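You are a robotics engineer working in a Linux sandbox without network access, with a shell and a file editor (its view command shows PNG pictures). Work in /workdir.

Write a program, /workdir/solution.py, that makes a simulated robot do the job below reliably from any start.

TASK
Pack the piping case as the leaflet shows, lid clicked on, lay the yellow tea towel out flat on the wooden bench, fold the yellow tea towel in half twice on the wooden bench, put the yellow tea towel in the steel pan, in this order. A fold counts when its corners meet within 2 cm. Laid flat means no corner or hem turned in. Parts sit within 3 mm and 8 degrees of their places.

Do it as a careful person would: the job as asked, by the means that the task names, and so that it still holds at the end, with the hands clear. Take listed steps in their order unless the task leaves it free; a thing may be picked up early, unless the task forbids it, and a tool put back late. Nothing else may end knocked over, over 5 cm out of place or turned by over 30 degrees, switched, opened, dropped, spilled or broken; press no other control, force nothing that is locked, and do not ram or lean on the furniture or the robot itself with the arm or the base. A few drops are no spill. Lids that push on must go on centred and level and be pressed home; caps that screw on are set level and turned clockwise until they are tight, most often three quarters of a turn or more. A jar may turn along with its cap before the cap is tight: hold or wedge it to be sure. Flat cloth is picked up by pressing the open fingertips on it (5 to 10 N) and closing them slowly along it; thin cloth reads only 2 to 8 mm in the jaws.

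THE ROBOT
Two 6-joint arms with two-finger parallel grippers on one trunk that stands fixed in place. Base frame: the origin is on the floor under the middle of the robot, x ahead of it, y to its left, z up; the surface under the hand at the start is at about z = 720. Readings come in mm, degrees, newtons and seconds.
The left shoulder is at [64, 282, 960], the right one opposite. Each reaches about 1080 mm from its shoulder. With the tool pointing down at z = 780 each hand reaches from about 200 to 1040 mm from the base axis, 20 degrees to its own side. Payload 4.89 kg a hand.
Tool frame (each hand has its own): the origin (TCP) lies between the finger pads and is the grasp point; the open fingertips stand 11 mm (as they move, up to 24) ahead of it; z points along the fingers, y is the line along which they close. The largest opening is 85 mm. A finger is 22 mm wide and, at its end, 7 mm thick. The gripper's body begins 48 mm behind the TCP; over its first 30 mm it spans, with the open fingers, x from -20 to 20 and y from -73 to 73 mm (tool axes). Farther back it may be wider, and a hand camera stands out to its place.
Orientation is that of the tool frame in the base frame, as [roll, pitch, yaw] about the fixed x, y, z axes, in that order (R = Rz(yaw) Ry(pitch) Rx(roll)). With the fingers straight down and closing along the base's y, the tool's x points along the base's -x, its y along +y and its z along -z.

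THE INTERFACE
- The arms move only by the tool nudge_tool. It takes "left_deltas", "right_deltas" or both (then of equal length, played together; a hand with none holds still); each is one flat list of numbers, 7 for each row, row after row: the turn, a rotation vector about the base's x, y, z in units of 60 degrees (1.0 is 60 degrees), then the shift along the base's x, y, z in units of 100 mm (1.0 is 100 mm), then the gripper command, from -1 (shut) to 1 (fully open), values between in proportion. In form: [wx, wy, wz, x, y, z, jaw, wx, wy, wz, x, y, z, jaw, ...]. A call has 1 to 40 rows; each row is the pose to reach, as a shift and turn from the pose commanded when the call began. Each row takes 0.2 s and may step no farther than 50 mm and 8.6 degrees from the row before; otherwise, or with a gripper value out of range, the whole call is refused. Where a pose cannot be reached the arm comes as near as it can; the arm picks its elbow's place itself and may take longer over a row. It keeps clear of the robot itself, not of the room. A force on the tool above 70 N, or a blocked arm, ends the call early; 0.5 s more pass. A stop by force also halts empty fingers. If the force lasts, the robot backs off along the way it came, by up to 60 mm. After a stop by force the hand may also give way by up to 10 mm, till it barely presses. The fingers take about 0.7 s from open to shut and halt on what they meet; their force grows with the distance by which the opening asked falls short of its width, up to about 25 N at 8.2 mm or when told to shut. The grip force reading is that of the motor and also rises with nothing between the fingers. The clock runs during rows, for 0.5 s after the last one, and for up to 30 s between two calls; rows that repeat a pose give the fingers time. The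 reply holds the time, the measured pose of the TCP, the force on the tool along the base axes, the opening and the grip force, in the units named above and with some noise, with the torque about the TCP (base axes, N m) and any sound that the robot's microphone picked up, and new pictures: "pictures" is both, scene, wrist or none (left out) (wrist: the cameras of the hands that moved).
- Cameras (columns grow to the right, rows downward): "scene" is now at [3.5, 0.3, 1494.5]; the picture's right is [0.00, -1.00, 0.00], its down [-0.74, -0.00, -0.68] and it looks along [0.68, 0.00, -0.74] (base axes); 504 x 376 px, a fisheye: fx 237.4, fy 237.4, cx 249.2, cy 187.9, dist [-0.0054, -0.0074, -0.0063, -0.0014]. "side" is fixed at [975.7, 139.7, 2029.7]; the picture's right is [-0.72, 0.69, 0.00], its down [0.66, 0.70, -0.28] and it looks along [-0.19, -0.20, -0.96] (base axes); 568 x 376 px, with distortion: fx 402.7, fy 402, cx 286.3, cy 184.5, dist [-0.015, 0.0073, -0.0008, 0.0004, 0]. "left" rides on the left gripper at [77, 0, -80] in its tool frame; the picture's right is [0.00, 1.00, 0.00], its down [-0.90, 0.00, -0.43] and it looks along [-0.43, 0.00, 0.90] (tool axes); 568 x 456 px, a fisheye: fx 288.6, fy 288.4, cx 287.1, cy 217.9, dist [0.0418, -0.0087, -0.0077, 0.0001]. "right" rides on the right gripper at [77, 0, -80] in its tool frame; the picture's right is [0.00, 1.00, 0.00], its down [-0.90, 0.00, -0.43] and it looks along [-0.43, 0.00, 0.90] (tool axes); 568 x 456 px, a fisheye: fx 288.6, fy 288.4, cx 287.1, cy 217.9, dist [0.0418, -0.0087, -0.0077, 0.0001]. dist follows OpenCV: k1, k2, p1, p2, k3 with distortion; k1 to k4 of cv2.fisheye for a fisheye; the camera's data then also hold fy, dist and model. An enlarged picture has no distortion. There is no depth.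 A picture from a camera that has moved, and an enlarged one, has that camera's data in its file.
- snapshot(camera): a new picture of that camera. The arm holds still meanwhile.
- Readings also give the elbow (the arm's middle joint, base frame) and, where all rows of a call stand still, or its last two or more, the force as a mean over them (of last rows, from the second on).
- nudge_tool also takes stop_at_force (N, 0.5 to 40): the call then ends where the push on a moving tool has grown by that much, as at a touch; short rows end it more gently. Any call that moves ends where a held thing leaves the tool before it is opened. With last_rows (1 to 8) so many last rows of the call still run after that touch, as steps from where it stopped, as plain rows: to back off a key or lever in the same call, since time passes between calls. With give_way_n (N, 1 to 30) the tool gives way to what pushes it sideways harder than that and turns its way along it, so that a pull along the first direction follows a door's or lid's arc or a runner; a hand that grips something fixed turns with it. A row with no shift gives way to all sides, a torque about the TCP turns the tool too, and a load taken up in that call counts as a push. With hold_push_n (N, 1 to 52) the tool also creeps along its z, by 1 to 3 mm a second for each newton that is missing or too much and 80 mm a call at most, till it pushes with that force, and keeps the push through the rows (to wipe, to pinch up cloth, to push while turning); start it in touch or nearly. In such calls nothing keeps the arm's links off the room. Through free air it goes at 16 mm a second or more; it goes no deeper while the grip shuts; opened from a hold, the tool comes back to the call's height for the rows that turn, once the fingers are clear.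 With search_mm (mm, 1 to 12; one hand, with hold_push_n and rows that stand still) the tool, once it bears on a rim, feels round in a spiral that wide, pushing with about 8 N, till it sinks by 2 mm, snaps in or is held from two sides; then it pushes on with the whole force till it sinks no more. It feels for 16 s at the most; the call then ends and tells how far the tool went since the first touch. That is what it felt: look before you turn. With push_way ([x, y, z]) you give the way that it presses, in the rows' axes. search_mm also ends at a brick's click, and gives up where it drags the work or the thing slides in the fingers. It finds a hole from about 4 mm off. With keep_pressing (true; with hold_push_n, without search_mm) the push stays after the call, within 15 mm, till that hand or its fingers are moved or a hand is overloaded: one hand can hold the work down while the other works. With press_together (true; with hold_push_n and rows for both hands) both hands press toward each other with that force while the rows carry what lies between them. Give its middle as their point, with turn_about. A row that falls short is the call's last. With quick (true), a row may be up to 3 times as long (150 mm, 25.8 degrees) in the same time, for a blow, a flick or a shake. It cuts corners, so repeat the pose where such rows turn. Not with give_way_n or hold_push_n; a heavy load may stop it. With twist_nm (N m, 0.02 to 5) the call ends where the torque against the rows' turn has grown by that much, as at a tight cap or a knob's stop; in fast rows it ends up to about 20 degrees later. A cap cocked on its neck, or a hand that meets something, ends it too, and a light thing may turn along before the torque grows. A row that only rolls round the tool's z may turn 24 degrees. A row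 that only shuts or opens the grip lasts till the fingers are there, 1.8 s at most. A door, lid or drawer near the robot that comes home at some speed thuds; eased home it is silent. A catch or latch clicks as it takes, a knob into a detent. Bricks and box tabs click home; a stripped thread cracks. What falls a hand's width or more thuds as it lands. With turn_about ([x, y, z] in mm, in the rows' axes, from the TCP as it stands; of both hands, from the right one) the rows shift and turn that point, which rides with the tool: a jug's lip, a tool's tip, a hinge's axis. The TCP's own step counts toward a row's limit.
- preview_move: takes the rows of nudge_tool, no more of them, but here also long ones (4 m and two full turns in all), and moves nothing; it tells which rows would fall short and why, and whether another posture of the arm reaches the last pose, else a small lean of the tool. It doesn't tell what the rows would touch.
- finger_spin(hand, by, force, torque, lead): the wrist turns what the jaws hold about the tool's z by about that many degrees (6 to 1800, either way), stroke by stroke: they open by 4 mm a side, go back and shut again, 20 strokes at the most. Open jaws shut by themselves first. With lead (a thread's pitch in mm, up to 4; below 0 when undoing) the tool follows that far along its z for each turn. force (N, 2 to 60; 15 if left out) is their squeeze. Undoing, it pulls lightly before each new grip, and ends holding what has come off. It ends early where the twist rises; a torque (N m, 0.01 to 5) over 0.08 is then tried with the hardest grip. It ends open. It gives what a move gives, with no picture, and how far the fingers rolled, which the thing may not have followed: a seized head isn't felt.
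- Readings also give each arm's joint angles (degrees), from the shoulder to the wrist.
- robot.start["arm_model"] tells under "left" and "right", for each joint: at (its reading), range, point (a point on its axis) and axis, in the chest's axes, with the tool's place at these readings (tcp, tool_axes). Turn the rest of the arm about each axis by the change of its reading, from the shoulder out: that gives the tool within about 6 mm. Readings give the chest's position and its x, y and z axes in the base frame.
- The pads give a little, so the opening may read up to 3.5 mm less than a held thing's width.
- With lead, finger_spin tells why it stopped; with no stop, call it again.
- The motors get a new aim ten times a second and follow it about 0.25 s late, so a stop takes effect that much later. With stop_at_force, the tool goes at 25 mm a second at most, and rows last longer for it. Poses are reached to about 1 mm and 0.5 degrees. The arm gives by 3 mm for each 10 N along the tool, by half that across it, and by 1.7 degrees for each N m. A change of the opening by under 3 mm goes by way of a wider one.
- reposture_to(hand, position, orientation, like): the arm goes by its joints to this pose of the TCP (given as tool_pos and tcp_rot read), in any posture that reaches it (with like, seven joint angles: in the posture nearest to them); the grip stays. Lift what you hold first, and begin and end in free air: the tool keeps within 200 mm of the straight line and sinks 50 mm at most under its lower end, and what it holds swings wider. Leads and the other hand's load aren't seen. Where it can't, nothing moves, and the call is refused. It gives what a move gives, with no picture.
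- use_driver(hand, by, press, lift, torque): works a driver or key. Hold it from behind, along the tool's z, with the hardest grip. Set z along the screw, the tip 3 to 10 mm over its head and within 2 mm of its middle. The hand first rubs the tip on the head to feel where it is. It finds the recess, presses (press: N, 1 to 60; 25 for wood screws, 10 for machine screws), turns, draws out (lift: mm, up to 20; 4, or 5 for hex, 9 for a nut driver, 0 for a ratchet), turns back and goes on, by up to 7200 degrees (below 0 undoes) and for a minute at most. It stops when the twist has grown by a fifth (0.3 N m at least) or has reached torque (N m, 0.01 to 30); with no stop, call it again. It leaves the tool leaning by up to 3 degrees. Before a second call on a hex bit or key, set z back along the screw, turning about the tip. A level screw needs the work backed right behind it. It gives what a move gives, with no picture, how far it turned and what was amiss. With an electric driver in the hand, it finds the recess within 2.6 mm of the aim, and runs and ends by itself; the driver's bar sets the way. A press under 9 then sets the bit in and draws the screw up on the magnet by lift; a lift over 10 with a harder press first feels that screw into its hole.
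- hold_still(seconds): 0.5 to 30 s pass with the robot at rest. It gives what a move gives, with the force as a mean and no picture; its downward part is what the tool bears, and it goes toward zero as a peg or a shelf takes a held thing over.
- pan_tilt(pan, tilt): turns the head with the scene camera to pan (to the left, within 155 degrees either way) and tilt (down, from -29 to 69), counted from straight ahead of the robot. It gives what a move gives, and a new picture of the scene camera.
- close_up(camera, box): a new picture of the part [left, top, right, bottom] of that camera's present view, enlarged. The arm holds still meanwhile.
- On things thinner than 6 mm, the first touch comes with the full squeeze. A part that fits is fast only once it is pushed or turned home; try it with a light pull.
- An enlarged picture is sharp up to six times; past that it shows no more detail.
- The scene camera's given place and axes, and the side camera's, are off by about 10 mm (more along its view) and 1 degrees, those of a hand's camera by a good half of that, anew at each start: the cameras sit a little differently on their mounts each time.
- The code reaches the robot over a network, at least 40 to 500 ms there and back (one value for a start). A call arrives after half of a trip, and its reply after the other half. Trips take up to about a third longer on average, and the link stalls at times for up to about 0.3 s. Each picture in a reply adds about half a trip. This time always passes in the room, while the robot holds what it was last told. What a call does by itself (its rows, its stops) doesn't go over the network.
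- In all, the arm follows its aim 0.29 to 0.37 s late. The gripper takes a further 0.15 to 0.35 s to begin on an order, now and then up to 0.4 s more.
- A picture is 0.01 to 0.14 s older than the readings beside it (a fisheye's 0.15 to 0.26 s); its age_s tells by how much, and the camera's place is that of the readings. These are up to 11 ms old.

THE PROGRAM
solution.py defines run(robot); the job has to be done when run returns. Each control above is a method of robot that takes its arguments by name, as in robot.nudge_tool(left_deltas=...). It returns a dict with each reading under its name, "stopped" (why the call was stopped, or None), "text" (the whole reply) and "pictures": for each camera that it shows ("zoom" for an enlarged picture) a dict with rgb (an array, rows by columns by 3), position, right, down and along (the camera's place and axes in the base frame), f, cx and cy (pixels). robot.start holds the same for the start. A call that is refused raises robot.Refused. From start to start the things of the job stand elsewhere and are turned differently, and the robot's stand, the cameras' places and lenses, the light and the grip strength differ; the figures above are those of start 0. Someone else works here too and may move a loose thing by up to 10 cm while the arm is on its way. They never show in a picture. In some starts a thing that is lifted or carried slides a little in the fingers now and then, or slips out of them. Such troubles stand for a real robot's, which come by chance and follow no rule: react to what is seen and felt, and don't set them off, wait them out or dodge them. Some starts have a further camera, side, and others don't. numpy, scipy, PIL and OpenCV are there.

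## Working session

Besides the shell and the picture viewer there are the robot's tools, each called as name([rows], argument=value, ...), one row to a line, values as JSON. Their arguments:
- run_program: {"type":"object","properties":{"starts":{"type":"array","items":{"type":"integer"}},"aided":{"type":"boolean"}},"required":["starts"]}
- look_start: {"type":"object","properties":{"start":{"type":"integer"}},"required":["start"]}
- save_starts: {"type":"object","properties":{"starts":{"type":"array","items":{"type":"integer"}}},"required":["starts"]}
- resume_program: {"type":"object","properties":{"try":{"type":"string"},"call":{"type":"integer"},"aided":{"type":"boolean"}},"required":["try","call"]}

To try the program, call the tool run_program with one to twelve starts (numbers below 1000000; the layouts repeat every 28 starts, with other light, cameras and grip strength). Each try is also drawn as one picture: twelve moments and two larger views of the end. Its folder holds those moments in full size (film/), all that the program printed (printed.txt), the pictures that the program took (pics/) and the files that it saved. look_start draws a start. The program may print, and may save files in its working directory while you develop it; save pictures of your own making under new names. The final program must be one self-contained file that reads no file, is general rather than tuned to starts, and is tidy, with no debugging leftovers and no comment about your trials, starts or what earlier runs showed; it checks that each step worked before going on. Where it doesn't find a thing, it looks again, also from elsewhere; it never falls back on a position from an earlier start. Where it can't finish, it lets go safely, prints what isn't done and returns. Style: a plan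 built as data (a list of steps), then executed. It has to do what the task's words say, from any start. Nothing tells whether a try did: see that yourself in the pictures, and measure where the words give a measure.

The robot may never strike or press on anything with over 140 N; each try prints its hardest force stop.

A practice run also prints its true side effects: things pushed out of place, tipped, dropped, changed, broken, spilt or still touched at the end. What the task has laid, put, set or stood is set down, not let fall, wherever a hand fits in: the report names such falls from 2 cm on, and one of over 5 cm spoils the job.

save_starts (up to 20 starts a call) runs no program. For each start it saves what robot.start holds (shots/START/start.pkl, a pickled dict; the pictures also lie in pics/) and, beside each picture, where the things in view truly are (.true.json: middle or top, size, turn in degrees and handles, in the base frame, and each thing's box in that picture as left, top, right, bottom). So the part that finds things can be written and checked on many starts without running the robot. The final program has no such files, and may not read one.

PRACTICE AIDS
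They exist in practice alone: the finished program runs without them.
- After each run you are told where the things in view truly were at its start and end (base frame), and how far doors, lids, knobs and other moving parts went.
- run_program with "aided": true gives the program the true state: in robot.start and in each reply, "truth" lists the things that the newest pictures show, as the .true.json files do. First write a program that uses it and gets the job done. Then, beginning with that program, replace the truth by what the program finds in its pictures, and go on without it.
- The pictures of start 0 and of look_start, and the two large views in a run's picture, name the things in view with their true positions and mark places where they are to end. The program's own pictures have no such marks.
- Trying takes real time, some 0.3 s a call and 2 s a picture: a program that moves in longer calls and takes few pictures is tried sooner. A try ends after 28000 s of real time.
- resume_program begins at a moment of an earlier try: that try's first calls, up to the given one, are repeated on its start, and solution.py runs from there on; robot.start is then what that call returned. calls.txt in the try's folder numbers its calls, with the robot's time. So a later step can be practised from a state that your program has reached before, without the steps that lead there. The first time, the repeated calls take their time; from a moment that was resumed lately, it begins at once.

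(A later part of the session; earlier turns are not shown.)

```bash
cd /workdir && cat src/f_outline.py src/i_plan.py
```

```text
# ---------------------------------------------------------------- the outline of cloth

def yellow_cloth(view):
    return ramp(abs(view.hue - 54), 14, 10) * ramp(view.saturation, 0.4, 0.55) * ramp(view.brightness, 0.15, 0.25)


def largest_part(mask):
    count, labels, stats, _ = cv2.connectedComponentsWithStats(mask.astype(np.uint8))
    return labels == 1 + np.argmax(stats[1:, cv2.CC_STAT_AREA]) if count > 1 else np.zeros(mask.shape, bool)


def fitted_line(points):
    """A point on the line that fits these points best, and its direction from the first toward the last."""
    vx, vy, x, y = cv2.fitLine(points[:, :2].astype(np.float32), cv2.DIST_HUBER, 1.0, 0.01, 0.001)[:, 0]
    way = np.array([vx, vy, 0.0])
    return np.array([x, y, points[0, 2]]), way * (1 if way @ (points[-1] - points[0]) >= 0 else -1)


def crossing(first, second):
    (a, u), (b, v) = first, second
    return a + u * np.cross(b - a, v)[2] / (np.cross(u, v)[2] or 1e-9)


class Region:
    """A part of the bench's level: each pixel of the sheet holds its signed distance from the part's outline."""

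    def __init__(self, sheet, mask):
        mask = mask.astype(np.uint8)
        self.sheet = sheet
        self.gaps = (cv2.distanceTransform(1 - mask, cv2.DIST_L2, 5) - cv2.distanceTransform(mask, cv2.DIST_L2, 5)) * sheet.scale

    def plan_distance(self, points):
        pixels = self.sheet.to_pixels(points)
        inside = np.clip(np.round(pixels), 0, np.array(self.gaps.shape[::-1]) - 1).astype(int)
        return self.gaps[inside[..., 1], inside[..., 0]] + np.linalg.norm(pixels - inside, axis=-1) * self.sheet.scale


@dataclass
class Corner:
    """A point that sticks out of an outline toward `yaw`; its flaw is under 1 for a right angle with straight sides."""

    point: np.ndarray
    yaw: float
    flaw: float


class Cloth(Region):
    """Cloth on the bench. Its outline runs counterclockwise in even steps; it is `sure` where it is seen from both sides."""

    STEP = 2.0

    def __init__(self, sheet, mask, seen):
        super().__init__(sheet, mask)
        contour = max(cv2.findContours(mask.astype(np.uint8), cv2.RETR_EXTERNAL, cv2.CHAIN_APPROX_NONE)[0], key=len)[:, 0]
        points = ndimage.gaussian_filter1d(sheet.to_base(contour), 1.0, axis=0, mode="wrap")
        points = points[::1 if np.cross(points, np.roll(points, -1, 0))[:, 2].sum() > 0 else -1]
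        marks = np.cumsum(np.linalg.norm(points - np.roll(points, 1, 0), axis=1))
        points = np.column_stack([np.interp(np.arange(0, marks[-1], self.STEP), marks, axis, period=marks[-1]) for axis in points.T])
        outward = np.cross(np.roll(points, -2, 0) - np.roll(points, 2, 0), UP)
        self.outline = points + outward / np.maximum(np.linalg.norm(outward, axis=1, keepdims=True), 1e-9) * sheet.scale / 2
        self.sure = Region(sheet, ~np.pad(seen[1:-1, 1:-1], 1)).plan_distance(self.outline) > 3 * sheet.scale
        self.area = mask.sum() * sheet.scale ** 2
        self.middle = sheet.to_base(np.argwhere(mask).mean(0)[::-1])

    @staticmethod
    def find(views, sheet):
        values, seen = merged(views, sheet, yellow_cloth)
        mask = ndimage.binary_fill_holes(cv2.morphologyEx((values > 0.5).astype(np.uint8), cv2.MORPH_CLOSE, np.ones((3, 3))))
        mask = largest_part(cv2.morphologyEx(mask.astype(np.uint8), cv2.MORPH_OPEN, np.ones((3, 3))))
        return Cloth(sheet, mask, seen) if mask.sum() * sheet.scale ** 2 > 2000 else None

    def distance(self, points):
        aside, above = self.plan_distance(points), points[..., 2] - self.sheet.frame.p[2]
        return np.maximum(np.maximum(aside, 0.9 * aside + 0.4 * (above - 10)), above - 70)

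    def corners(self):
        back, ahead = self.outline - np.roll(self.outline, 14, 0), np.roll(self.outline, -14, 0) - self.outline
        turning = np.degrees(np.arctan2(np.cross(back, ahead)[:, 2], np.sum(back * ahead, 1)))
        found = []
        for k in np.flatnonzero((turning > 40) & (turning == ndimage.maximum_filter1d(turning, 29, mode="wrap"))):
            near = (k + np.arange(-25, 26)) % len(self.outline)
            sides = self.outline[near[:22]], self.outline[near[-22:]]
            lines = [fitted_line(side) for side in sides]
            angle = wrap(bearing(lines[1][1]) - bearing(lines[0][1]))
            bent = max(np.abs(np.cross(way, side - point)[:, 2]).max() for side, (point, way) in zip(sides, lines))
            blunt = np.linalg.norm(self.outline[near] - crossing(*lines), axis=1).min()
            flaw = np.linalg.norm([(angle - 90) / 16, bent / 4, blunt / 8])
            if self.sure[near[15:-15]].all():
                found.append(Corner(crossing(*lines) if flaw < 1 else self.outline[k], bearing(lines[0][1] - lines[1][1]), flaw))
        return found

    def quadrangle(self):
        """The corners, counterclockwise, of the four straight sides that fit the outline best."""
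        corners = np.array([at_height(xy, self.middle[2]) for xy in cv2.boxPoints(cv2.minAreaRect(self.outline[:, :2].astype(np.float32)))])
        corners = corners[np.argsort([bearing(corner - corners.mean(0)) for corner in corners])]
        lines = []
        for a, b in zip(corners, np.roll(corners, -1, 0)):
            along, inward = level_frame(a, bearing(b - a)).to_local(self.outline)[:, :2].T
            side = (abs(along / dist(a, b) - 0.5) < 0.42) & (inward < 35)
            lines.append(fitted_line(self.outline[side][np.argsort(along[side])]) if side.sum() > 5 else (a, unit(b - a)))
        return np.array([crossing(lines[k - 1], lines[k]) for k in range(4)])

    def shift_to(self, newer, around, radius):
        """How far the outline round a point has moved in a newer sight of it; None if it is no longer like itself."""
        points = newer.outline[newer.sure & (np.linalg.norm(newer.outline - around, axis=1) < radius)][::2]
        if len(points) < 12:
            return None
        shifts = np.dstack([*np.meshgrid(*[np.arange(-36.0, 37.0, 2.0)] * 2), np.zeros((37, 37))]).reshape(-1, 3)
        misses = np.minimum(np.abs(self.plan_distance(points - shifts[:, None])), 12).mean(1)
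        best = np.argmin(misses + 0.04 * np.linalg.norm(shifts, axis=1))
        log('  shift',shifts[best],round(misses[best],1),len(points))
        return shifts[best] if misses[best] < 6 else None
# ---------------------------------------------------------------- planning how the hands lead the cloth

HOVER = 85.0
RELEASE_OPENING = 40.0
LEANS = np.arange(-40.0, 41.0, 10.0)
TILTS = rotation([np.zeros(3)] + [heading(360 * k / count) * tilt for tilt, count in ((12, 8), (24, 12), (36, 12), (48, 12), (60, 12))
                                  for k in range(count)])


class Unreachable(Blocked):
    """No plan was found, and nothing has moved."""


@dataclass
class Aim:
    """Where a hand's fingertips are to be. The ridge of cloth between them runs along `yaw`, out to the cloth's edge.

    In a pinch with an `anchor`, the finger on that side stays where it is, on the cloth, and the other comes from beside the cloth.
    """

    point: np.ndarray
    yaw: float
    opening: float = 0.0
    pinching: bool = False
    anchor: np.ndarray = None

    @staticmethod
    def of(tool, flip):
        """The aim that a shut hand meets in this pose."""
        upright = Rotation.align_vectors([-UP], [tool.r[:, 2]])[0].as_matrix() @ tool.r
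        return Aim(tool.advanced(finger_reach(0)).p, bearing(-upright[:, 0]) - flip)

    def tools(self, flip):
        """The tool poses that will do, as arrays, and a cost for each; `flip` tells on which side the camera is."""
        upright = level_frame(self.point, self.yaw + flip).r * [-1, 1, -1]
        r = (rotation(LEANS[:, None] * upright[:, 1]) if self.pinching else TILTS) @ upright
        tilt = np.degrees(np.arccos(np.clip(-r[:, 2, 2], -1, 1)))
        first_touch = r[:, :, 0] * np.clip(-4 * r[:, 2:, 0], -1, 1) * [8, 8, 0] * self.pinching
        lift = 11 * abs(r[:, 2, 0]) + (self.opening / 2 + 7) * abs(r[:, 2, 1])
        p = self.point - first_touch + UP * lift[:, None] - r[:, :, 2] * finger_reach(self.opening)
        return p, r, tilt * (0.5 + tilt / 40 if self.opening else 0.12)


@dataclass
class Hang:
    """How cloth hangs from the hands. For each hand: how far to the left of the middle it is, and which way its
    ridge points, both as seen along the way in which the cloth is laid. If it is loose, it is drawn taut first."""

    holds: dict
    drop: float
    loose: bool = False

    @staticmethod
    def pairs(span, ridge, drop, loose=False):
        """The two ways in which the hands can share a pair of holds."""
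        return [Hang({"left": (side * span / 2, side * ridge), "right": (-side * span / 2, -side * ridge)}, drop, loose)
                for side in (1, -1)]

    @property
    def span(self):
        return sum(abs(left) for left, _ in self.holds.values())

    def spanning(self, span):
        return Hang({hand: (np.sign(left) * span / 2, ridge) for hand, (left, ridge) in self.holds.items()}, self.drop)

    def station(self, frame, opening=0.0, pinching=False):
        ahead = bearing(frame.r[:, 0])
        return {hand: Aim(frame.to_base([0, left, 0]), ahead + ridge, opening, pinching) for hand, (left, ridge) in self.holds.items()}

    def lifting(self, start, middle, goal):
        """Stations from the aims at the start, by way of a point over the cloth's middle, to the frame in which it hangs."""
        hands = sorted(start, key=lambda hand: self.holds[hand][0])
        across = start[hands[-1]].point - start[hands[0]].point
        first = bearing(across) - 90 if len(hands) == 2 else start[hands[0]].yaw - self.holds[hands[0]][1]
        swing = wrap(bearing(goal.r[:, 0]) - first)
        carried = self.spanning(min(np.linalg.norm(across), self.span) - 10 * self.loose)
        clear = min(min(aim.point[2] for aim in start.values()) + 50, middle[2])
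        stations = [{hand: Aim(at_height(aim.point, max(aim.point[2], clear)), aim.yaw) for hand, aim in start.items()}]
        for share in np.linspace(0, 1, int(max(abs(swing) / 28, dist(middle, goal.p) / 170)) + 2):
            holds = {hand: (left, ridge + (1 - share) * wrap(start[hand].yaw - first - ridge))
                     for hand, (left, ridge) in carried.holds.items()}
            stations.append(Hang(holds, self.drop).station(level_frame(middle + (goal.p - middle) * share, first + swing * share)))
        return stations


@dataclass
class Lay:
    """A way to lay hanging cloth down: its lower end comes to rest at the frame's origin, and the hands go along x.

    The cloth comes down `run_in` mm short of the origin, which may be beyond the bench's edge. The hands end at `height`.
    """

    frame: Pose
    cost: float
    run_in: float
    height: float
    over_edge: bool = False

    def at(self, ahead, left=0.0, up=0.0, turned=0.0):
        return level_frame(self.frame.to_base([ahead, left, up]), bearing(self.frame.r[:, 0]) + turned)

    def path(self, drop):
        low = self.height
        end = drop - low * (0.35 + 0.65 * low / drop)
        if self.over_edge:
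            down = [(0, 0.55 * drop), (0, 0.12 * drop), (self.run_in + 0.45 * drop, 0.09 * drop)]
        else:
            down = [(0.04 * drop, 0.95 * drop), (0.4 * drop, 0.57 * drop), (min(0.78 * drop, drop - low), 0.22 * drop)]
        down = [(ahead - self.run_in, max(up, low)) for ahead, up in [(0, drop + 25)] + down]
        return [self.at(ahead, 0, up) for ahead, up in down + [(end - 0.06 * drop, low + 0.04 * drop), (end, low)]]

    def stations(self, hang):
        path = self.path(hang.drop)
        return [hang.station(frame) for frame in path[:-1]] + [hang.station(path[-1], RELEASE_OPENING * (self.height < 40))]


@dataclass
class Scheme:
    """One way to take the cloth up and lay it down again. Of the `sequels`, which are stations, one has to be possible after it."""

    cost: float
    pinches: dict
    hang: Hang
    lay: Lay
    sequels: list
    at_corners: bool = False
    flips: dict = None
    lifting: dict = None
    laying: dict = None


class Planner:
    """Chooses how the hands tilt along their stations, so that both reach them and keep clear of all things and of each other."""

    IGNORED = ("bench", "towel")

    def __init__(self, rig):
        self.rig = rig

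    def reachable(self, hand, aim, flip):
        """Of an aim's tool poses, or of one fixed pose: those in reach, their costs and their joint angles."""
        arm, fixed = self.rig.arms[hand], isinstance(aim, Pose)
        p, r, costs = (*stacked([aim]), np.zeros(1)) if fixed else aim.tools(flip)
        joints, fits, _ = arm.solve(p, r)
        if not fixed and aim.pinching:
            fits &= arm.solve(p + UP * HOVER, r)[1]
        spare = np.minimum(joints - arm.low, arm.high - joints)
        costs = costs + np.maximum([0, 0, 10, 0, 10, 45] - spare, 0) @ [0, 0, 1.5, 0, 0.5, 0.12]
        fits |= fixed
        return p[fits], r[fits], costs[fits], joints[fits]

    def estimate(self, stations):
        """A cost by reach alone, with each camera on the side of its own arm."""
        total = 0.0
        for hand, aim in (item for station in stations for item in station.items()):
            flip = 180 * (heading(aim.yaw) @ (aim.point - self.rig.arms[hand].base) < 0)
            total += self.reachable(hand, aim, flip)[2].min(initial=np.inf) if np.isfinite(total) else 0
        return total

    def choices(self, hand, station, flip):
        """The tool poses, costs, joint angles and spheres among which a hand can choose at a station."""
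        rig = self.rig
        aim = station.get(hand) or (rig.resting_pose(hand) if rig.is_empty(hand) else rig.pose(hand))
        p, r, costs, joints = self.reachable(hand, aim, flip)
        poses = [Pose(*pose) for pose in zip(p, r)]
        if poses and isinstance(aim, Aim):
            gaps = rig.clearance(hand, poses, aim.opening, ignore=self.IGNORED)
            costs = costs + np.where(gaps > 4, 1.5 * np.maximum(16 - gaps, 0), np.inf)
        keep = [k for k in np.argsort(costs)[:26] if np.isfinite(costs[k])]
        poses = [poses[k] for k in keep]
        return keep and (poses, costs[keep], joints[keep], body_spheres(rig.arms[hand], poses, getattr(aim, "opening", 0.0)))

    @staticmethod
    def gap_costs(first, second):
        (a, ra), (b, rb) = [(centres[:, radii > 15], radii[radii > 15]) for centres, radii in (first, second)]
        apart = cdist(a.reshape(-1, 3), b.reshape(-1, 3)).reshape(len(a), len(ra), len(b), len(rb))
        gaps = ((apart - rb).min(3) - ra[:, None]).min(1)
        return np.where(gaps > 22, 0.5 * np.maximum(55 - gaps, 0), np.inf)

    def solve(self, layers):
        """The least cost of a way through the stations' choices, and each hand's poses on it."""
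        links, total = [], None
        for before, layer in zip([None] + layers, layers):
            costs = layer[0][1][:, None] + layer[1][1] + self.gap_costs(layer[0][3], layer[1][3])
            if before:
                steps = []
                for (old, _, old_joints, _), (new, _, new_joints, _) in zip(before, layer):
                    tilting = cdist(stacked(old)[1][:, :, 2], stacked(new)[1][:, :, 2])
                    rolls = abs(old_joints[:, None, 5] - new_joints[:, 5]) < 130
                    steps.append(np.where(rolls, 14 * tilting + 30 * tilting ** 2, np.inf))
                halfway = total[:, :, None] + steps[1]
                whole = halfway.min(1)[:, None] + steps[0][:, :, None]
                links.append((whole.argmin(0), halfway.argmin(1)))
                costs += whole.min(0)
            total = costs
            if not np.isfinite(total.min()):
                return np.inf, None
        picks = [np.unravel_index(np.argmin(total), total.shape)]
        for left, right in links[::-1]:
            picks.insert(0, (left[picks[0]], right[left[picks[0]], picks[0][1]]))
        return total.min(), {hand: [layer[k][0][pick[k]] for layer, pick in zip(layers, picks)] for k, hand in enumerate(HANDS)}

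    def is_clear(self, tracks, hands):
        """Whether these hands can also pass between their stations."""
        rig = self.rig
        paths = {hand: [a.toward(b, share) for a, b in zip(track, track[1:]) for share in np.linspace(0, 1, 6)[1:]]
                 for hand, track in tracks.items()}
        if not paths["left"]:
            return True
        return gap_between(*(body_spheres(rig.arms[hand], paths[hand], 0.0) for hand in HANDS)).min() > 8 and all(
            rig.arms[hand].follows(paths[hand]) and rig.clearance(hand, paths[hand], 0.0, ignore=self.IGNORED).min() > 1 for hand in hands)

    def best_way(self, stations, flips):
        """The least cost over the flips that are still free, with the hands' poses and their flips."""
        options = {hand: [] for hand in HANDS}
        for hand in HANDS:
            for flip in [flips.get(hand, 0)] if hand in flips or hand not in stations[0] else (0, 180):
                choices = list(itertools.takewhile(bool, (self.choices(hand, station, flip) for station in stations)))
                options[hand] += [(flip, choices)] * (len(choices) == len(stations))
        ways = [(*self.solve(list(zip(left[1], right[1]))), dict(left=left[0], right=right[0]))
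                for left, right in itertools.product(*options.values())]
        for cost, tracks, chosen in sorted(ways, key=lambda way: way[0]):
            if tracks and self.is_clear(tracks, stations[0]):
                return cost, {hand: tracks[hand] for hand in stations[0]}, {hand: chosen[hand] for hand in stations[0]}
        return np.inf, None, None

    def work_out(self, scheme, middle, holding):
        """The scheme with its tracks; `holding` has the flip of each hand that holds the cloth already."""
        poses = {hand: self.rig.pose(hand) for hand in holding}
        start = {**{hand: Aim.of(poses[hand], flip) for hand, flip in holding.items()}, **scheme.pinches}
        after = min([self.best_way([sequel], {})[0] for sequel in scheme.sequels], default=0.0)
        laying = scheme.lay.stations(scheme.hang)
        lifting = [{**poses, **scheme.pinches}] + scheme.hang.lifting(start, middle, scheme.lay.path(scheme.hang.drop)[0])
        cost, tracks, flips = self.best_way(lifting + laying, holding) if np.isfinite(after) else (np.inf, None, None)
        return tracks and replace(scheme, cost=scheme.cost + scheme.lay.cost + cost + after, flips=flips,
                                  lifting={hand: track[:len(lifting)] for hand, track in tracks.items()},
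                                  laying={hand: track[len(lifting):] for hand, track in tracks.items()})

    def rank(self, schemes):
        """Those of the schemes that may be in reach, the most promising first."""
        costs = []
        for scheme in schemes:
            stations = scheme.lay.stations(scheme.hang)
            costs.append(scheme.cost + scheme.lay.cost + self.estimate([scheme.pinches, stations[-1], stations[0], stations[2]]))
            if np.isfinite(costs[-1]):
                costs[-1] += min([self.estimate([sequel]) for sequel in scheme.sequels], default=0.0)
        return [schemes[k] for k in np.argsort(costs) if np.isfinite(costs[k])]

    def choose(self, schemes, middle, holding):
        """The best of these schemes that the arms can follow; None if there is none."""
        ranked = self.rank(schemes)
        tried = ranked[:12] + ranked[12::max(len(ranked) // 25, 1)]
        found = list(itertools.islice(filter(None, (self.work_out(scheme, middle, holding) for scheme in tried)), 4))
        log('  plan',len(schemes),len(ranked),[round(s.cost) for s in found])
        return min(found, key=lambda scheme: scheme.cost, default=None)
```

```bash
cd /workdir && cat src/j_hands.py dev/t_kin.py
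```

```text
# ---------------------------------------------------------------- handling cloth

class ClothHands:
    """Looks at the towel, pinches it up, carries it and lays it down."""

    PRESS = dict(hold_push_n=7.0, push_way=[0, 0, -1])
    HELD_WIDTH = 0.8

    def __init__(self, rig, scene):
        self.rig, self.scene, self.planner = rig, scene, Planner(rig)
        self.holding, self.pinched = {}, {}

    @property
    def cloth(self):
        return self.scene.things["towel"]

    def watch(self, place=None):
        """The towel's outline. While a hand holds the towel, one picture of the given place has to do."""
        rig, views, cloth = self.rig, [], None
        place = self.cloth.middle if place is None else place
        for _ in range(1 if self.holding else 3):
            view = rig.look_at(place, 330.0 if self.holding else 440.0, [hand for hand in HANDS if hand not in self.holding], aim=12.0)
            views += [view] if view else []
            cloth = self.scene.find_towel(views) if views else None
            if cloth is None or cloth.sure.mean() > 0.995:
                break
            place = (cloth.middle + cloth.outline[~cloth.sure].mean(0)) / 2
        if cloth is None and not self.holding:
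            cloth = self.scene.find_towel(self.scene.overview())
        if cloth is None:
            raise Missed("the towel is not in sight")
        return cloth

    def placements(self, taken, needed, wanted, turn_step, cell):
        """Frames on the bench, spread evenly, in which the `needed` rectangle is free: each with a cost that is low
        where the `wanted` one has room to spare. A rectangle is given as where it begins and ends along x, and its width."""
        def rim(begin, end, width):
            corners = np.array([[begin, -width / 2, 0], [end, -width / 2, 0], [end, width / 2, 0], [begin, width / 2, 0]])
            return np.vstack([np.linspace(a, b, 6, endpoint=False) for a, b in zip(corners, np.roll(corners, -1, 0))])

        bench, found = self.scene.bench, {}
        places = np.array([(back - BENCH[0] / 2, left, 0) for back in range(14, 470, 8) for left in range(-440, 441, 8)], float)
        origins = bench.pose.to_base(places) * [1, 1, 0] + UP * self.scene.floor
        for yaw in bench.yaw + np.arange(0, 360, turn_step):
            axes = level_frame(np.zeros(3), yaw)
            usable = np.flatnonzero(taken.plan_distance(origins[:, None] + axes.to_base(rim(*needed))).min(1) > 4)
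            spare = taken.plan_distance(origins[usable, None] + axes.to_base(rim(*wanted)))
            costs = np.clip(24 - spare.min(1), 0, 30) + 0.8 * np.clip(-spare, 0, 80).mean(1)
            for cost, k in sorted(zip(costs, usable), key=lambda entry: entry[0]):
                found.setdefault((yaw, *((places[k, :2] + [BENCH[0] / 2, cell / 2]) // cell)), (level_frame(origins[k], yaw), cost))
        return list(found.values())

    def run_in_over_edge(self, frame, width):
        """How far short of this frame hanging cloth is clear of the bench's front edge; None if that is no way to it."""
        back = self.scene.bench.pose.to_local(frame.to_base([[0, -width / 2, 0], [0, width / 2, 0]]))[:, 0] + BENCH[0] / 2
        outward = frame.r[:, 0] @ self.scene.bench.pose.r[:, 0]
        return (back.max() + 40) / outward if outward > 0.93 and back.min() < 60 else None

    # ---- pinching

    def nip(self, hand, tool, opening, anchor):
        """Presses the open fingertips on the cloth and closes them slowly; tells whether there is cloth between them."""
        def closing(width):
            if anchor is None:
                return tool
            axes = turn(np.cross(UP, anchor), -min(math.degrees(math.atan(4.5 / (width + 7))), 12)) @ tool.r
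            tips = tool.advanced(finger_reach(opening)).p + anchor * (opening - width) / 2
            return Pose(at_height(tips - axes[:, 2] * finger_reach(width), tool.p[2]), axes)

        rig = self.rig
        rig.move({hand: [closing(opening).shifted(UP * 18)]}, 30.0, opening, settle=1)
        rig.move({hand: [closing(opening).shifted(UP * -8)]}, 4.0, stop_at_force=4.0)
        tool = Pose(at_height(tool.p, rig.pose(hand).p[2]), tool.r)
        widths = [opening] + list(np.linspace(opening, 8 if anchor is None else 12, int(opening / 6)))
        rig.play({hand: [(closing(width), width) for width in widths]}, **self.PRESS)
        rig.jaws([hand], 0.0, **self.PRESS)
        for _ in range(3):
            if anchor is None and rig.squeeze(hand) < 17:
                rig.play({hand: [(rig.pose(hand).shifted(UP * 1.5), 3.5)]})
                rig.jaws([hand], 0.0)
        return rig.width(hand) > (self.HELD_WIDTH if anchor is None else 6.0)

    def displacement(self, hand, around, radius):
        """How far the towel's outline near a point has moved since it was last watched."""
        sheet = Sheet.around(at_height(around, self.cloth.middle[2]), (2 * radius + 40,) * 2, 2.0)
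        newer = Cloth.find(self.scene.without([self.rig.look(hand)], "leaflet", "case", "lid"), sheet)
        shift = newer and self.cloth.shift_to(newer, sheet.frame.p, radius)
        if shift is None:
            raise Displaced("the towel is not where it was")
        return shift

    def pinch(self, hand, scheme):
        rig, aim, tool = self.rig, scheme.pinches[hand], scheme.lifting[hand][0]
        rig.travel(hand, tool.shifted(UP * HOVER), opening=aim.opening, settle=1)
        if scheme.at_corners:
            tool = tool.shifted(self.displacement(hand, aim.point + heading(aim.yaw) * 20, 65.0))
        elif not self.holding and np.linalg.norm(self.displacement(hand, aim.point, 230.0)) > 9:
            raise Displaced("the towel is not where it was")
        for attempt in range(4 if aim.anchor is None else 1):
            with contextlib.suppress(Dropped):
                if self.nip(hand, tool.shifted(heading(aim.yaw) * -4 * attempt), aim.opening + 4 * attempt, aim.anchor):
                    self.holding[hand], self.pinched[hand] = scheme.flips[hand], aim.point
                    return
            rig.jaws([hand], rig.width(hand) + 8, wait=1)
            rig.shift(hand, UP * 25, speed=15.0)
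        rig.rise([hand], self.scene.floor + 110)
        raise Missed("the fingers do not get hold of the towel")

    def check_holds(self):
        if any(self.rig.width(hand) < self.HELD_WIDTH for hand in self.holding):
            raise Dropped("the towel has left the fingers")

    def release(self, hands):
        self.rig.jaws(hands, RELEASE_OPENING, over=3, wait=1)
        self.holding = {hand: flip for hand, flip in self.holding.items() if hand not in hands}
        self.rig.rise(hands, max(self.scene.floor + 120, *(self.rig.pose(hand).p[2] + 30 for hand in hands)))

    # ---- carrying

    @property
    def span(self):
        return dist(*(self.rig.fingertips(hand) for hand in HANDS))

    def stretch(self, longest):
        """Moves the hands apart till the cloth between them is taut."""
        rig, apart = self.rig, unit(self.rig.fingertips("left") - self.rig.fingertips("right"))
        goals = {}
        for hand, side in zip(HANDS, (1, -1)):
            poses = [rig.pose(hand).shifted(apart * side * by) for by in np.linspace(0, max(longest - self.span, 10) / 2, 12)]
            usable = rig.arms[hand].fits(poses) & (rig.clearance(hand, poses, ignore=Planner.IGNORED) > 5)
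            goals[hand] = [poses[int(np.argmin(np.append(usable[1:], False)))]]
        rig.move(goals, 3.0, stop_at_force=1.5)

    def replan(self, scheme, others, middle):
        """The scheme from where the hands are now; if it cannot be followed from there, another that holds the cloth alike."""
        hang = scheme.hang if scheme.hang.loose or len(self.holding) < 2 else scheme.hang.spanning(self.span - 2)
        alike = [replace(other, pinches={}, hang=hang) for other in [scheme] + others
                 if all(np.sign(other.hang.holds.get(hand, [np.nan])[0]) == np.sign(left) for hand, (left, _) in hang.holds.items())]
        scheme = self.planner.work_out(alike[0], middle, self.holding) or self.planner.choose(alike[1:], middle, self.holding)
        if scheme is None:
            raise Blocked("there is no way to lay the towel down")
        return scheme

    def lift(self, schemes, middle, speed):
        """Takes the towel up, over `middle`, by the best of these schemes, and tells which that is."""
        rig = self.rig
        scheme = self.planner.choose(schemes, middle, self.holding)
        if scheme is None:
            raise Unreachable("the hands have no way to take the towel")
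        log('SCHEME',round(scheme.cost),{h:(np.round(a.point).astype(int).tolist(),round(a.yaw)) for h,a in scheme.pinches.items()},np.round(self.scene.bench.pose.to_local(scheme.lay.frame.p)[:2]+[347,0]),round(wrap(bearing(scheme.lay.frame.r[:,0])-self.scene.bench.yaw)),'edge' if scheme.lay.over_edge else '',scheme.lay.height,{h[0]:[round(tilt_of(-q.r[:,2])) for q in scheme.lifting[h]+scheme.laying[h]] for h in scheme.lifting})
        hands = sorted(scheme.pinches, key=lambda hand: -np.linalg.norm(scheme.pinches[hand].point))
        for hand in hands:
            self.pinch(hand, scheme)
            if scheme.at_corners and hand != hands[-1]:
                slack = unit(scheme.pinches[hands[-1]].point - scheme.pinches[hand].point) * 20 + UP * 22
                rig.shift(hand, slack, speed=12.0)
        scheme = self.replan(scheme, schemes, middle) if hands else scheme
        rig.move(scheme.lifting, speed, settle=2)
        if scheme.hang.loose:
            self.check_holds()
            self.stretch(scheme.hang.span + 50)
            log('  span',round(self.span),'expected',round(scheme.hang.span))
            middle = np.mean([rig.fingertips(hand) for hand in HANDS], 0)
            scheme = self.replan(replace(scheme, hang=replace(scheme.hang, loose=False)), schemes, middle)
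            rig.move(scheme.lifting, speed, settle=1)
        self.check_holds()
        return scheme

    def lay(self, scheme, speed):
        self.rig.move(scheme.laying, speed, settle=1)
        self.check_holds()
"""offline kinematic test of the towel pipeline with ideal cloth: python dev/t_kin.py N..."""
import sys
VERB='-v' in sys.argv
OUT=[]
def log(*a):
    OUT.append(' '.join(map(str,a)))
    if VERB: print(*a)
exec(open('/workdir/dev/lib.py').read())
np.set_printoptions(suppress=True,linewidth=200,precision=1)
class KinRobot:
    def __init__(s,n):
        s.start=start(n); s.r=dict(s.start); s.time=0; s.rig=None; s.mingap=999; s.minclear=999
    def nudge_tool(s,pictures=None,**kw):
        rig=s.rig; r=dict(s.r); tr={}
        for h in HANDS:
            if h+'_deltas' not in kw: continue
            D=np.reshape(kw[h+'_deltas'],(-1,7)); P=rig.pose(h)
            st=np.diff(np.vstack([np.zeros(7),D]),axis=0)
            assert np.linalg.norm(st[:,3:6],axis=1).max()<=.5001 and np.linalg.norm(st[:,:3],axis=1).max()*60<=8.61+.5,('step',st)
            tr[h]=[Pose(P.p+d[3:6]*100,rotation(d[:3]*60)@P.r) for d in D]
            if 'stop_at_force' in kw:
                if len([k for k in kw if 'deltas' in k])==2: pass
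                else: tr[h]=[q for q in tr[h] if q.advanced(finger_reach(rig.opening[h])).p[2]-11*abs(q.r[2,0])>720] or [P]
        if len(tr)==2 and 'stop_at_force' in kw:
            ok=[k for k in range(len(tr['left'])) if dist(tr['left'][k].advanced(24).p,tr['right'][k].advanced(24).p)<=s.span] or [0]
            tr={h:tr[h][:ok[-1]+1] for h in tr}
        for h in tr:
            J,f,_=rig.arms[h].solve(*stacked(tr[h])); a=rig.arms[h]
            if not ((J>=a.low-[3,3,9,4,8,3])&(J<=a.high+[3,3,9,4,8,3])).all(): log('!! unreachable row',h,np.round(J[~f][0]))
            c=rig.clearance(h,tr[h],ignore=('bench','towel')).min(); s.minclear=min(s.minclear,c)
            Q=tr[h][-1]; w=(np.reshape(kw[h+'_deltas'],(-1,7))[-1,6]+1)*42.5
            r[h+'_tool_pos']=Q.p.tolist(); r[h+'_tcp_rot']=Rotation.from_matrix(Q.r).as_euler('xyz',degrees=True).tolist(); r[h+'_gripper_width']=max(w,7.); r[h+'_finger_force']=25.
        s.mingap=min(s.mingap,rig.arm_gap(tr).min()); s.time+=.2*len(next(iter(tr.values())))+.8
        r['stopped']=None; r['text']=''; s.r=r; return r
def mkscene(n):
    rb=KinRobot(n); rig=Rig(rb); rb.rig=rig; sc=Scene(rig); T=truth(n); B=T['wooden bench']; yaw=B['yaw']-90; yaw=wrap(yaw,180) if abs(wrap(yaw,180))<44 else 45
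    sc.bench=Box.standing(B['top'],yaw,BENCH,719); F=level_frame(at_height(B['top'],720)-heading(yaw)*347.5,yaw)
    t=T['piping case']; sc.things['case']=Box.standing(t['centre'],t['yaw'],CASE,720); sc.set_lid(level_frame(at_height(t['centre'],783),t['yaw']))
    t=T['towel pan']; b=Box.standing(t['top'],t['yaw'],PAN,720); sc.things['pan']=Tray(b.pose,b.size)
    sc.things['board']=Box.standing(F.to_base([314,335,0]),yaw,BOARD,720)
    foot=level_frame(F.to_base([448,70,0]),yaw); face=foot.r@turn([0,1,0],27); sl=265/math.cos(math.radians(27))
    sc.things['leaflet']=Box(Pose(foot.p+face@[10,0,sl/2],face),np.array([20.,480,sl])); sc.things["leaflet's back"]=Box.standing(foot.to_base([158,0,0]),yaw,(70,480,265),720)
    for h in HANDS:
        Q=rig.resting_pose(h); rb.r[h+'_tool_pos']=Q.p.tolist(); rb.r[h+'_tcp_rot']=Rotation.from_matrix(Q.r).as_euler('xyz',degrees=True).tolist()
    rig.reading=rb.r
    return rb,rig,sc,T
def mkcloth(sc,polys):
    sh=sc.area(2.0); sh.frame.p[2]=722; m=np.zeros(sh.shape,np.uint8)
    for P in polys: cv2.fillPoly(m,[np.int32(sh.to_pixels(np.array(P))*16)],1,shift=4)
    sc.things['towel']=Cloth(sh,m>0,np.ones(sh.shape,bool)); return sc.things['towel']
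def trial(n):
    rb,rig,sc,T=mkscene(n); H=ClothHands(rig,sc); sp=Spreader(H); fo=Folder(H); state={}
    t=T['yellow tea towel']; c=at_height(t['centre'],722); A=at_height(t['own_corners'][3],722); fr=level_frame(A,bearing(c-A))
    state['polys']=[c+circle(95),fr.to_base([(0,0,0),(90,90,0),(90,-90,0)])]; mkcloth(sc,state['polys'])
    rig.look=lambda cam:'view'; sc.find_towel=lambda v:mkcloth(sc,state['polys']); sc.find_pan=lambda v:True
    H.displacement=lambda *a:np.zeros(3)
    ost=H.stretch
    def stretch(l): rb.span=l-50; ost(l)
    H.stretch=stretch; olay=H.lay
    def lay(s,speed):
        olay(s,speed); F=s.lay.frame; d=s.hang.drop
        rect=lambda a,b,w:F.to_base([(a,-w/2,0),(b,-w/2,0),(b,w/2,0),(a,w/2,0)])
        if d>450: P=[F.to_base([(0,0,0),(70,70,0),(350,90,0),(350,-90,0),(70,-70,0)])]
        elif d>350: P=[rect(0,403 if s.lay.height<10 else 350,305)]
        elif d==232: P=[F.to_base([(0,69*k,0),(225,240*k,0),(225,-230*k,0)]) for k in (1,-1)]
        elif len(s.hang.holds)==2: P=[rect(0,d+1,s.hang.span+46)]
        else: P=[sc.things['pan'].pose.to_base([(-75,-100,0),(75,-100,0),(75,100,0),(-75,100,0)])]
        state['polys']=P
    H.lay=lay; t0=time.time(); res='OK'
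    try:
        for f in (sp.lay_flat,fo.fold_once,fo.fold_twice,fo.put_in_pan): log('==',f.__name__); f()
    except Failed as e: res=repr(e)+' in '+f.__name__
    return f'{n} {res} cpu{time.time()-t0:.0f} move{rb.time:.0f} gap{rb.mingap:.0f} clear{rb.minclear:.0f} costs {[l.split()[1] for l in OUT if l.startswith("SCHEME")]} {[l for l in OUT if l.startswith(("TROUBLE","!!"))][:2]}'
for n in [int(a) for a in sys.argv[1:] if a.isdigit()]:
    OUT.clear(); print(trial(n),flush=True); open(f'/tmp/kin{n}.txt','w').write('\n'.join(OUT))
```

```bash
cd /workdir && cat src/k_towel.py
```

```text
# ---------------------------------------------------------------- the towel

LENGTH, WIDTH = 403.0, 305.0
DIAGONAL = math.hypot(LENGTH, WIDTH)
PINCH_OPENING = 50.0
CORNER_DEPTH = 38.0
CORNER_INSET = CORNER_DEPTH / math.sqrt(2)
EDGE_INSET = 22.0
HEM_HANGS = Hang.pairs(WIDTH - 2 * CORNER_INSET, 45, LENGTH - CORNER_INSET, loose=True)


def corner_hang(hand):
    return Hang({hand: (0.0, 0.0)}, DIAGONAL - CORNER_DEPTH)


def corner_aim(cloth, corner):
    """The pinch across a corner, as near to its tip as both fingertips are on the cloth."""
    for depth in np.arange(CORNER_DEPTH, 76, 4):
        fingers = level_frame(corner.point, corner.yaw).to_base([(-depth, side * (PINCH_OPENING / 2 + 3), 0) for side in (-1, 1)])
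        if cloth.plan_distance(fingers).max() < -2:
            break
    return Aim(corner.point - heading(corner.yaw) * depth - UP, corner.yaw, PINCH_OPENING, True)


def fold_pinches(frame, width):
    """The stations at which two hands can pinch the two ends of a fold that runs along the frame's y."""
    return [hang.station(frame, PINCH_OPENING, True) for hang in Hang.pairs(width - 2 * EDGE_INSET, 90, 0.0)]


class Spreader:
    """Lays the towel out flat.

    Hung from one corner and drawn out, it shows the opposite corner; laid down from these two, it shows the other two.
    Laid down from the ends of a hem, the hem that trails comes out clean, and laid down from that one, all of it does.
    """

    def __init__(self, hands):
        self.hands, self.scene = hands, hands.scene
        self.taken = self.trailing = None

    def is_flat(self, cloth):
        corners = cloth.quadrangle()
        sides = np.sort(np.linalg.norm(corners - np.roll(corners, 1, 0), axis=1))
        rim = np.vstack([np.linspace(a, b, 16) for a, b in zip(corners, np.roll(corners, -1, 0))])
        log('FLAT?',np.round(sides),np.round(cloth.plan_distance(corners),1),round(np.abs(cloth.plan_distance(rim)).max(),1),round(cloth.area/LENGTH/WIDTH,3),round(self.taken.plan_distance(rim).min()),round(cloth.sure.mean(),3))
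        return (np.abs(sides - [WIDTH, WIDTH, LENGTH, LENGTH]).max() < 16 and cloth.plan_distance(corners).max() < 9
                and np.abs(cloth.plan_distance(rim)).max() < 13 and self.taken.plan_distance(rim).min() > -6)

    # ---- where it can be laid

    def final_schemes(self):
        """The ways to lay it wholly on the free bench from the ends of a hem, so that it can be folded there."""
        schemes = []
        for frame, cost in self.hands.placements(self.taken, (0, LENGTH, WIDTH), (0, LENGTH, WIDTH), 7.5, 45):
            run_in = self.hands.run_in_over_edge(frame, WIDTH)
            lay = Lay(frame, 2 * cost + (0 if run_in else 30), run_in or 30.0, 7.0, bool(run_in))
            schemes += [Scheme(0.0, {}, hang, lay, fold_pinches(lay.at(LENGTH / 2), WIDTH)) for hang in HEM_HANGS]
        return self.hands.planner.rank(schemes)

    def preparing_schemes(self):
        """The ways to lay it from the ends of a hem so that the other hem can be taken for one of the best final lays."""
        schemes, finals = [], self.final_schemes()[:6]
        for frame, cost in self.hands.placements(self.taken, (-25, 190, WIDTH), (-25, LENGTH, WIDTH), 15, 60):
            run_in = self.hands.run_in_over_edge(frame, WIDTH)
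            lay = Lay(frame, cost, run_in or 45.0, 22.0, bool(run_in))
            swings = [abs(wrap(bearing(-frame.r[:, 0]) - bearing(final.lay.frame.r[:, 0]))) + 3 * k for k, final in enumerate(finals)]
            if swings and min(swings) < 100:
                sequel = finals[int(np.argmin(swings))].hang.station(lay.at(CORNER_INSET, turned=180), PINCH_OPENING, True)
                schemes += [Scheme(0.4 * min(swings), {}, hang, lay, [sequel]) for hang in HEM_HANGS]
        return schemes

    def drawing_schemes(self, hand):
        """The ways to draw it out from one corner so that the other hand can take the corner that trails."""
        schemes, hang = [], corner_hang(hand)
        for frame, cost in self.hands.placements(self.taken, (-115, 190, 170), (-115, 330, 230), 30, 110):
            lay = Lay(frame, cost, 95.0, 130.0)
            trailing = Aim(lay.at(CORNER_DEPTH).p, bearing(-frame.r[:, 0]), PINCH_OPENING, True)
            aslant = abs(wrap(bearing(frame.r[:, 0]) - self.scene.bench.yaw - (90 if hand == "left" else -90)))
            schemes += [Scheme(0.25 * aslant, {}, hang, lay, [{**lay.stations(hang)[-1], other(hand): trailing}])] * (aslant < 125)
        return schemes

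    def diagonal_schemes(self):
        """The ways to lay it from two opposite corners so that, with one of them still held, the corner next to it can be taken."""
        schemes = []
        for frame, cost in self.hands.placements(self.taken, (-14, 110, 300), (-14, 200, 420), 30, 80):
            run_in = self.hands.run_in_over_edge(frame, 140)
            for height, hang in itertools.product((45.0, 115.0), Hang.pairs(DIAGONAL - 2 * CORNER_DEPTH, 90, 232.0, loose=True)):
                lay = Lay(frame, cost + 0.15 * height + (0 if run_in else 40), run_in + 25 if run_in else 70.0, height, bool(run_in))
                schemes.append(Scheme(0.0, {}, hang, lay, [self.next_corner(hang, lay, hand) for hand in HANDS]))
        return schemes

    @staticmethod
    def next_corner(hang, lay, holder):
        """The station after a diagonal lay at which one hand holds on and the other pinches the corner next to it."""
        side = np.sign(hang.holds[holder][0])
        aim = Aim(lay.at(CORNER_DEPTH, side * 74).p, bearing(-lay.frame.r[:, 0]) + side * 8, PINCH_OPENING, True)
        return {holder: lay.stations(hang)[-1][holder], other(holder): aim}

    # ---- the passes

    def carry(self, schemes, middle, speed=36.0):
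        scheme = self.hands.lift([replace(scheme, at_corners=True) for scheme in schemes], middle, speed)
        self.hands.lay(scheme, speed)
        self.trailing = scheme.lay.frame.p
        return scheme

    def draw_out(self, cloth):
        """Takes the corner that looks best and draws the towel out by it."""
        corners = sorted((10 * min(corner.flaw, 4) - 0.12 * dist(corner.point, cloth.middle), k, corner)
                         for k, corner in enumerate(cloth.corners()))
        log('CORNERS',[(np.round(c.point[:2]).astype(int).tolist(),round(c.yaw),round(c.flaw,1)) for _,_,c in corners])
        schemes = {hand: self.hands.planner.rank(self.drawing_schemes(hand))[:20] for hand in HANDS}
        for _, _, corner in corners:
            with contextlib.suppress(Unreachable):
                return self.carry([replace(scheme, pinches={hand: corner_aim(cloth, corner)}) for hand in HANDS for scheme in schemes[hand]],
                                  at_height(cloth.middle, self.scene.floor + 300))
        raise Unreachable("no corner of the towel is within reach")

    def lay_by_diagonal(self, drawn):
        """Takes the end that trails in the free hand and lays the towel down from both."""
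        hands, (holder,) = self.hands, self.hands.holding
        cloth = hands.watch(drawn.lay.at(30).p)
        corners = [corner for corner in cloth.corners() if heading(corner.yaw) @ drawn.lay.frame.r[:, 0] < 0.2]
        log('ENDS',[(np.round(drawn.lay.frame.to_local(c.point)[:2]).astype(int).tolist(),round(c.flaw,1)) for c in corners])
        if not corners:
            raise Missed("the towel's trailing end is not in sight")
        aim = corner_aim(cloth, max(corners, key=lambda corner: dist(corner.point, hands.rig.fingertips(holder))))
        middle = at_height((aim.point + hands.rig.fingertips(holder)) / 2, self.scene.floor + 230)
        return self.carry([replace(scheme, pinches={other(holder): aim}) for scheme in self.diagonal_schemes()], middle)

    def lay_by_next_corner(self, laid):
        """After a diagonal lay: lets one corner go, takes the one next to the other, and lays the towel down from that hem."""
        hands = self.hands
        holder = min(HANDS, key=lambda hand: hands.planner.best_way([self.next_corner(laid.hang, laid.lay, hand)], {})[0])
        hands.release([other(holder)])
        expected, held = self.next_corner(laid.hang, laid.lay, holder)[other(holder)], hands.rig.fingertips(holder)
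        cloth = hands.watch(laid.lay.at(50).p)
        corners = [corner for corner in cloth.corners() if dist(corner.point, expected.point) < 130 and dist(corner.point, held) < 315
                   and abs(wrap(corner.yaw - expected.yaw)) < 70]
        log('NEXT',holder,[(np.round(laid.lay.frame.to_local(c.point)[:2]).astype(int).tolist(),round(c.flaw,1),round(dist(c.point,held))) for c in cloth.corners()])
        if not corners:
            raise Missed("the towel's next corner is not in sight")
        aim = corner_aim(cloth, min(corners, key=lambda corner: corner.flaw + dist(corner.point, expected.point) / 60))
        middle = at_height((aim.point + held) / 2, self.scene.floor + 260)
        self.carry([replace(scheme, pinches={other(holder): aim}) for scheme in self.preparing_schemes()], middle)

    def open_out(self, cloth):
        hands, drawn = self.hands, self.draw_out(cloth)
        for _ in range(2):
            (first,) = hands.holding
            laid = self.lay_by_diagonal(drawn)
            if laid.hang.span > DIAGONAL - 2 * CORNER_DEPTH - 60:
                return self.lay_by_next_corner(laid)
            hands.release([first])
            drawn = self.carry(self.drawing_schemes(other(first)), at_height(laid.lay.at(150).p, self.scene.floor + 330))
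        raise Missed("the hands do not find opposite corners of the towel")

    def hems(self, cloth):
        """The pairs of corners, counterclockwise, that are the ends of a short hem; first the one that trailed last."""
        found = []
        for a, b in itertools.permutations([corner for corner in cloth.corners() if corner.flaw < 2.2], 2):
            outward = bearing(b.point - a.point) - 90
            if WIDTH - 55 < dist(a.point, b.point) < WIDTH + 20 and max(abs(wrap(a.yaw - outward + 45)), abs(wrap(b.yaw - outward - 45))) < 28 \
                    and np.abs(cloth.plan_distance(np.linspace(a.point, b.point, 9))).max() < 30:
                found.append((a, b))
        log('HEMS',[(np.round(c.point[:2]).astype(int).tolist(),round(c.yaw),round(c.flaw,1)) for c in cloth.corners()],len(found))
        return sorted(found, key=lambda hem: hem[0].flaw + hem[1].flaw if self.trailing is None
                      else dist((hem[0].point + hem[1].point) / 2, self.trailing))

    def lay_by_hem(self, cloth):
        """Lays the towel down from the ends of a hem; tells whether there was one that the hands could take."""
        middle = at_height(cloth.middle, self.scene.floor + 230)
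        for right, left in self.hems(cloth):
            outward = bearing(left.point - right.point) - 90
            for schemes in (self.final_schemes, self.preparing_schemes):
                with contextlib.suppress(Unreachable):
                    return self.carry([replace(scheme, cost=scheme.cost + 0.2 * abs(wrap(bearing(scheme.lay.frame.r[:, 0]) - outward)), pinches={
                        hand: corner_aim(cloth, left if side > 0 else right) for hand, (side, _) in scheme.hang.holds.items()})
                        for scheme in schemes()], middle)
        return False

    def let_go(self):
        """Lays down what the hands still hold."""
        hands, rig = self.hands, self.hands.rig
        for hand in sorted(hands.holding, key=rig.width):
            high = rig.fingertips(hand)[2] > self.scene.floor + 45
            if len(hands.holding) == 1 and high and rig.width(hand) > hands.HELD_WIDTH:
                with contextlib.suppress(Failed):
                    lays = [Lay(frame, cost, 20.0, 20.0)
                            for frame, cost in hands.placements(self.scene.taken(), (0, 250, 170), (0, 470, 230), 30, 110)]
                    self.carry([Scheme(0.0, {}, corner_hang(hand), lay, []) for lay in lays], rig.fingertips(hand) + UP * 30)
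            hands.release([hand])

    def lay_flat(self, anew=False):
        """With `anew`, the towel is laid down once more even if it lies flat already."""
        place = None
        for attempt in range(10):
            self.taken = self.scene.taken()
            try:
                cloth = self.hands.watch(place)
                if self.is_flat(cloth) and not (anew and attempt == 0):
                    return
                if not self.lay_by_hem(cloth):
                    self.open_out(cloth)
                place = (self.trailing + np.mean([self.hands.rig.fingertips(hand) for hand in HANDS], 0)) / 2 * [1, 1, 0] + UP * self.scene.floor
                self.hands.release(HANDS)
            except (Missed, Dropped, Blocked) as trouble:
                log('TROUBLE',repr(trouble))
                self.let_go()
                place = None
        raise Failed("the towel does not lie flat")


class Folder:
    """Folds the towel by lifting it along its middle and laying it down again, and takes it to the pan."""

    HALF, QUARTER = LENGTH / 2 - 2, WIDTH / 2 - 3
    GATHER_OPENING = 64.0

    def __init__(self, hands):
        self.hands, self.scene = hands, hands.scene
        self.hems_side = self.corners_side = None

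    def fold(self, cloth, lays, bias, speed):
        """Folds the towel across its longer sides; `lays` pairs each lay with its sequels. The half that will lie on top
        is taken `bias` mm short, as it gains as much in the laying."""
        corners = cloth.quadrangle()
        corners = np.roll(corners, int(dist(*corners[:2]) + dist(*corners[2:]) < dist(*corners[1:3]) + dist(*corners[::3])), 0)
        ends, schemes = (corners[:2].mean(0), corners[2:].mean(0)), []
        drop = (dist(*corners[:2]) + dist(*corners[2:])) / 4 - 2
        for yaw in bearing(ends[0] - ends[1]) + np.array([90, -90]):
            frame = level_frame(np.mean(ends, 0) - heading(yaw) * bias - UP, yaw)
            for hang, (lay, sequels) in itertools.product(Hang.pairs(dist(*ends) - 2 * EDGE_INSET, 90, drop), lays):
                swing = abs(wrap(bearing(lay.frame.r[:, 0]) - yaw))
                cost = 0.25 * swing + 0.04 * dist(lay.frame.p, frame.p)
                schemes += [Scheme(cost, hang.station(frame, PINCH_OPENING, True), hang, lay, sequels)] * (swing < 130)
        scheme = self.hands.lift(schemes, np.mean(ends, 0) + UP * (drop + 25), speed)
        self.hands.lay(scheme, speed)
        self.hands.release(HANDS)
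        return scheme

    def check_fold(self, place, halved, across):
        """Layers that do not meet make the outline longer by half of what they miss, and wider by all of it."""
        corners = self.hands.watch(place).quadrangle()
        sides = np.sort(np.linalg.norm(corners - np.roll(corners, 1, 0), axis=1))
        log('FOLD?',np.round(sides),np.round(self.hands.cloth.plan_distance(corners),1))
        if np.hypot(2 * np.abs(sides[:2] - halved).max(), np.abs(sides[2:] - across).max()) > 200:
            raise Missed("the towel's corners do not meet")

    def fold_once(self):
        hands, lays = self.hands, []
        for frame, cost in hands.placements(self.scene.taken(), (-16, self.HALF + 8, WIDTH + 8), (-30, self.HALF + 15, WIDTH + 30), 15, 70):
            lay = Lay(frame, cost, 14.0, 6.0)
            lays.append((lay, fold_pinches(lay.at(self.HALF / 2, turned=90), self.HALF)))
        lay = self.fold(hands.cloth, lays, 0.0, 26.0).lay
        self.hems_side = -lay.frame.r[:, 0]
        self.check_fold(lay.at(self.HALF / 2).p, self.HALF, WIDTH)

    def fold_twice(self):
        hands, cloth, lays = self.hands, self.hands.cloth, []
        carriers = [hand for hand in HANDS if np.isfinite(hands.planner.estimate([{hand: Aim(self.scene.things["pan"].pose.p, 0.0)}]))]
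        for frame, cost in hands.placements(self.scene.taken(), (-8, self.QUARTER + 8, self.HALF + 50), (0, self.QUARTER + 30, self.HALF + 110), 15, 40):
            run_in = hands.run_in_over_edge(frame, self.HALF)
            lay = Lay(frame, cost + 0.5 * abs(wrap(bearing(frame.r[:, 0]) - self.scene.bench.yaw)), run_in, 11.0, True)
            lays += [(lay, [{hand: Aim(lay.at(30).p, bearing(frame.r[:, 0]), self.GATHER_OPENING, True)} for hand in carriers])] * bool(run_in)
        scheme = self.fold(cloth, lays, 5.0, 18.0)
        with_hems = max(HANDS, key=lambda hand: hands.pinched[hand] @ self.hems_side)
        self.corners_side = scheme.lay.frame.r @ [-1, np.sign(scheme.hang.holds[with_hems][0]), 0]
        self.check_fold(scheme.lay.at(self.QUARTER / 2).p, self.QUARTER, self.HALF)

    def pan_schemes(self, cloth):
        """The ways to take all layers beside the towel's four corners, and to lay it in the pan with that end ahead."""
        corners, pan, schemes = cloth.quadrangle(), self.scene.things["pan"], []
        free, *neighbours = np.roll(corners, -int(np.argmax(corners @ self.corners_side)), 0)[[0, 1, 3]]
        short, long = sorted((corner - free for corner in neighbours), key=np.linalg.norm)
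        inward = np.cross(UP, unit(short)) * np.sign(np.cross(short, long)[2])
        aim = Aim(free + unit(short) * 30 + inward * (self.GATHER_OPENING / 2 - 9), bearing(-short), self.GATHER_OPENING, True, inward)
        far, middle = free + short + long, free + (short + long) / 2
        ahead = aim.point + inward * (self.GATHER_OPENING / 2 - 6) - far
        for hand, yaw in itertools.product(HANDS, pan.yaw + np.array([90, -90])):
            turned = turn(UP, yaw - bearing(long))
            frame = level_frame(at_height(pan.pose.p + turned @ (far - middle), self.scene.floor + 4), bearing(turned @ ahead))
            hang = Hang({hand: (0.0, wrap(aim.yaw - bearing(ahead)))}, np.linalg.norm(ahead))
            schemes.append(Scheme(0.1 * abs(wrap(yaw - bearing(long))), {hand: aim}, hang, Lay(frame, 0.0, 5.0, 12.0), []))
        return schemes, middle

    def put_in_pan(self):
        hands, scene, cloth = self.hands, self.scene, self.hands.cloth
        view = hands.rig.look_at(scene.things["pan"].pose.p, 400.0)
        if not (view and scene.find_pan([view])) and not scene.find_pan(scene.overview()):
            raise Failed("the pan is not in sight")
        schemes, middle = self.pan_schemes(cloth)
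        scheme = hands.lift(schemes, middle + UP * 255, 20.0)
        hands.lay(scheme, 18.0)
        hands.release(list(hands.holding))
        cloth = hands.watch(at_height(scene.things["pan"].pose.p, scene.floor))
        log('PAN?',np.round(scene.things["pan"].pose.to_local(cloth.quadrangle())[:,:2]).tolist())
        if scene.things["pan"].plan_distance(cloth.outline).max() > 10:
            raise Missed("the towel is not wholly in the pan")
```

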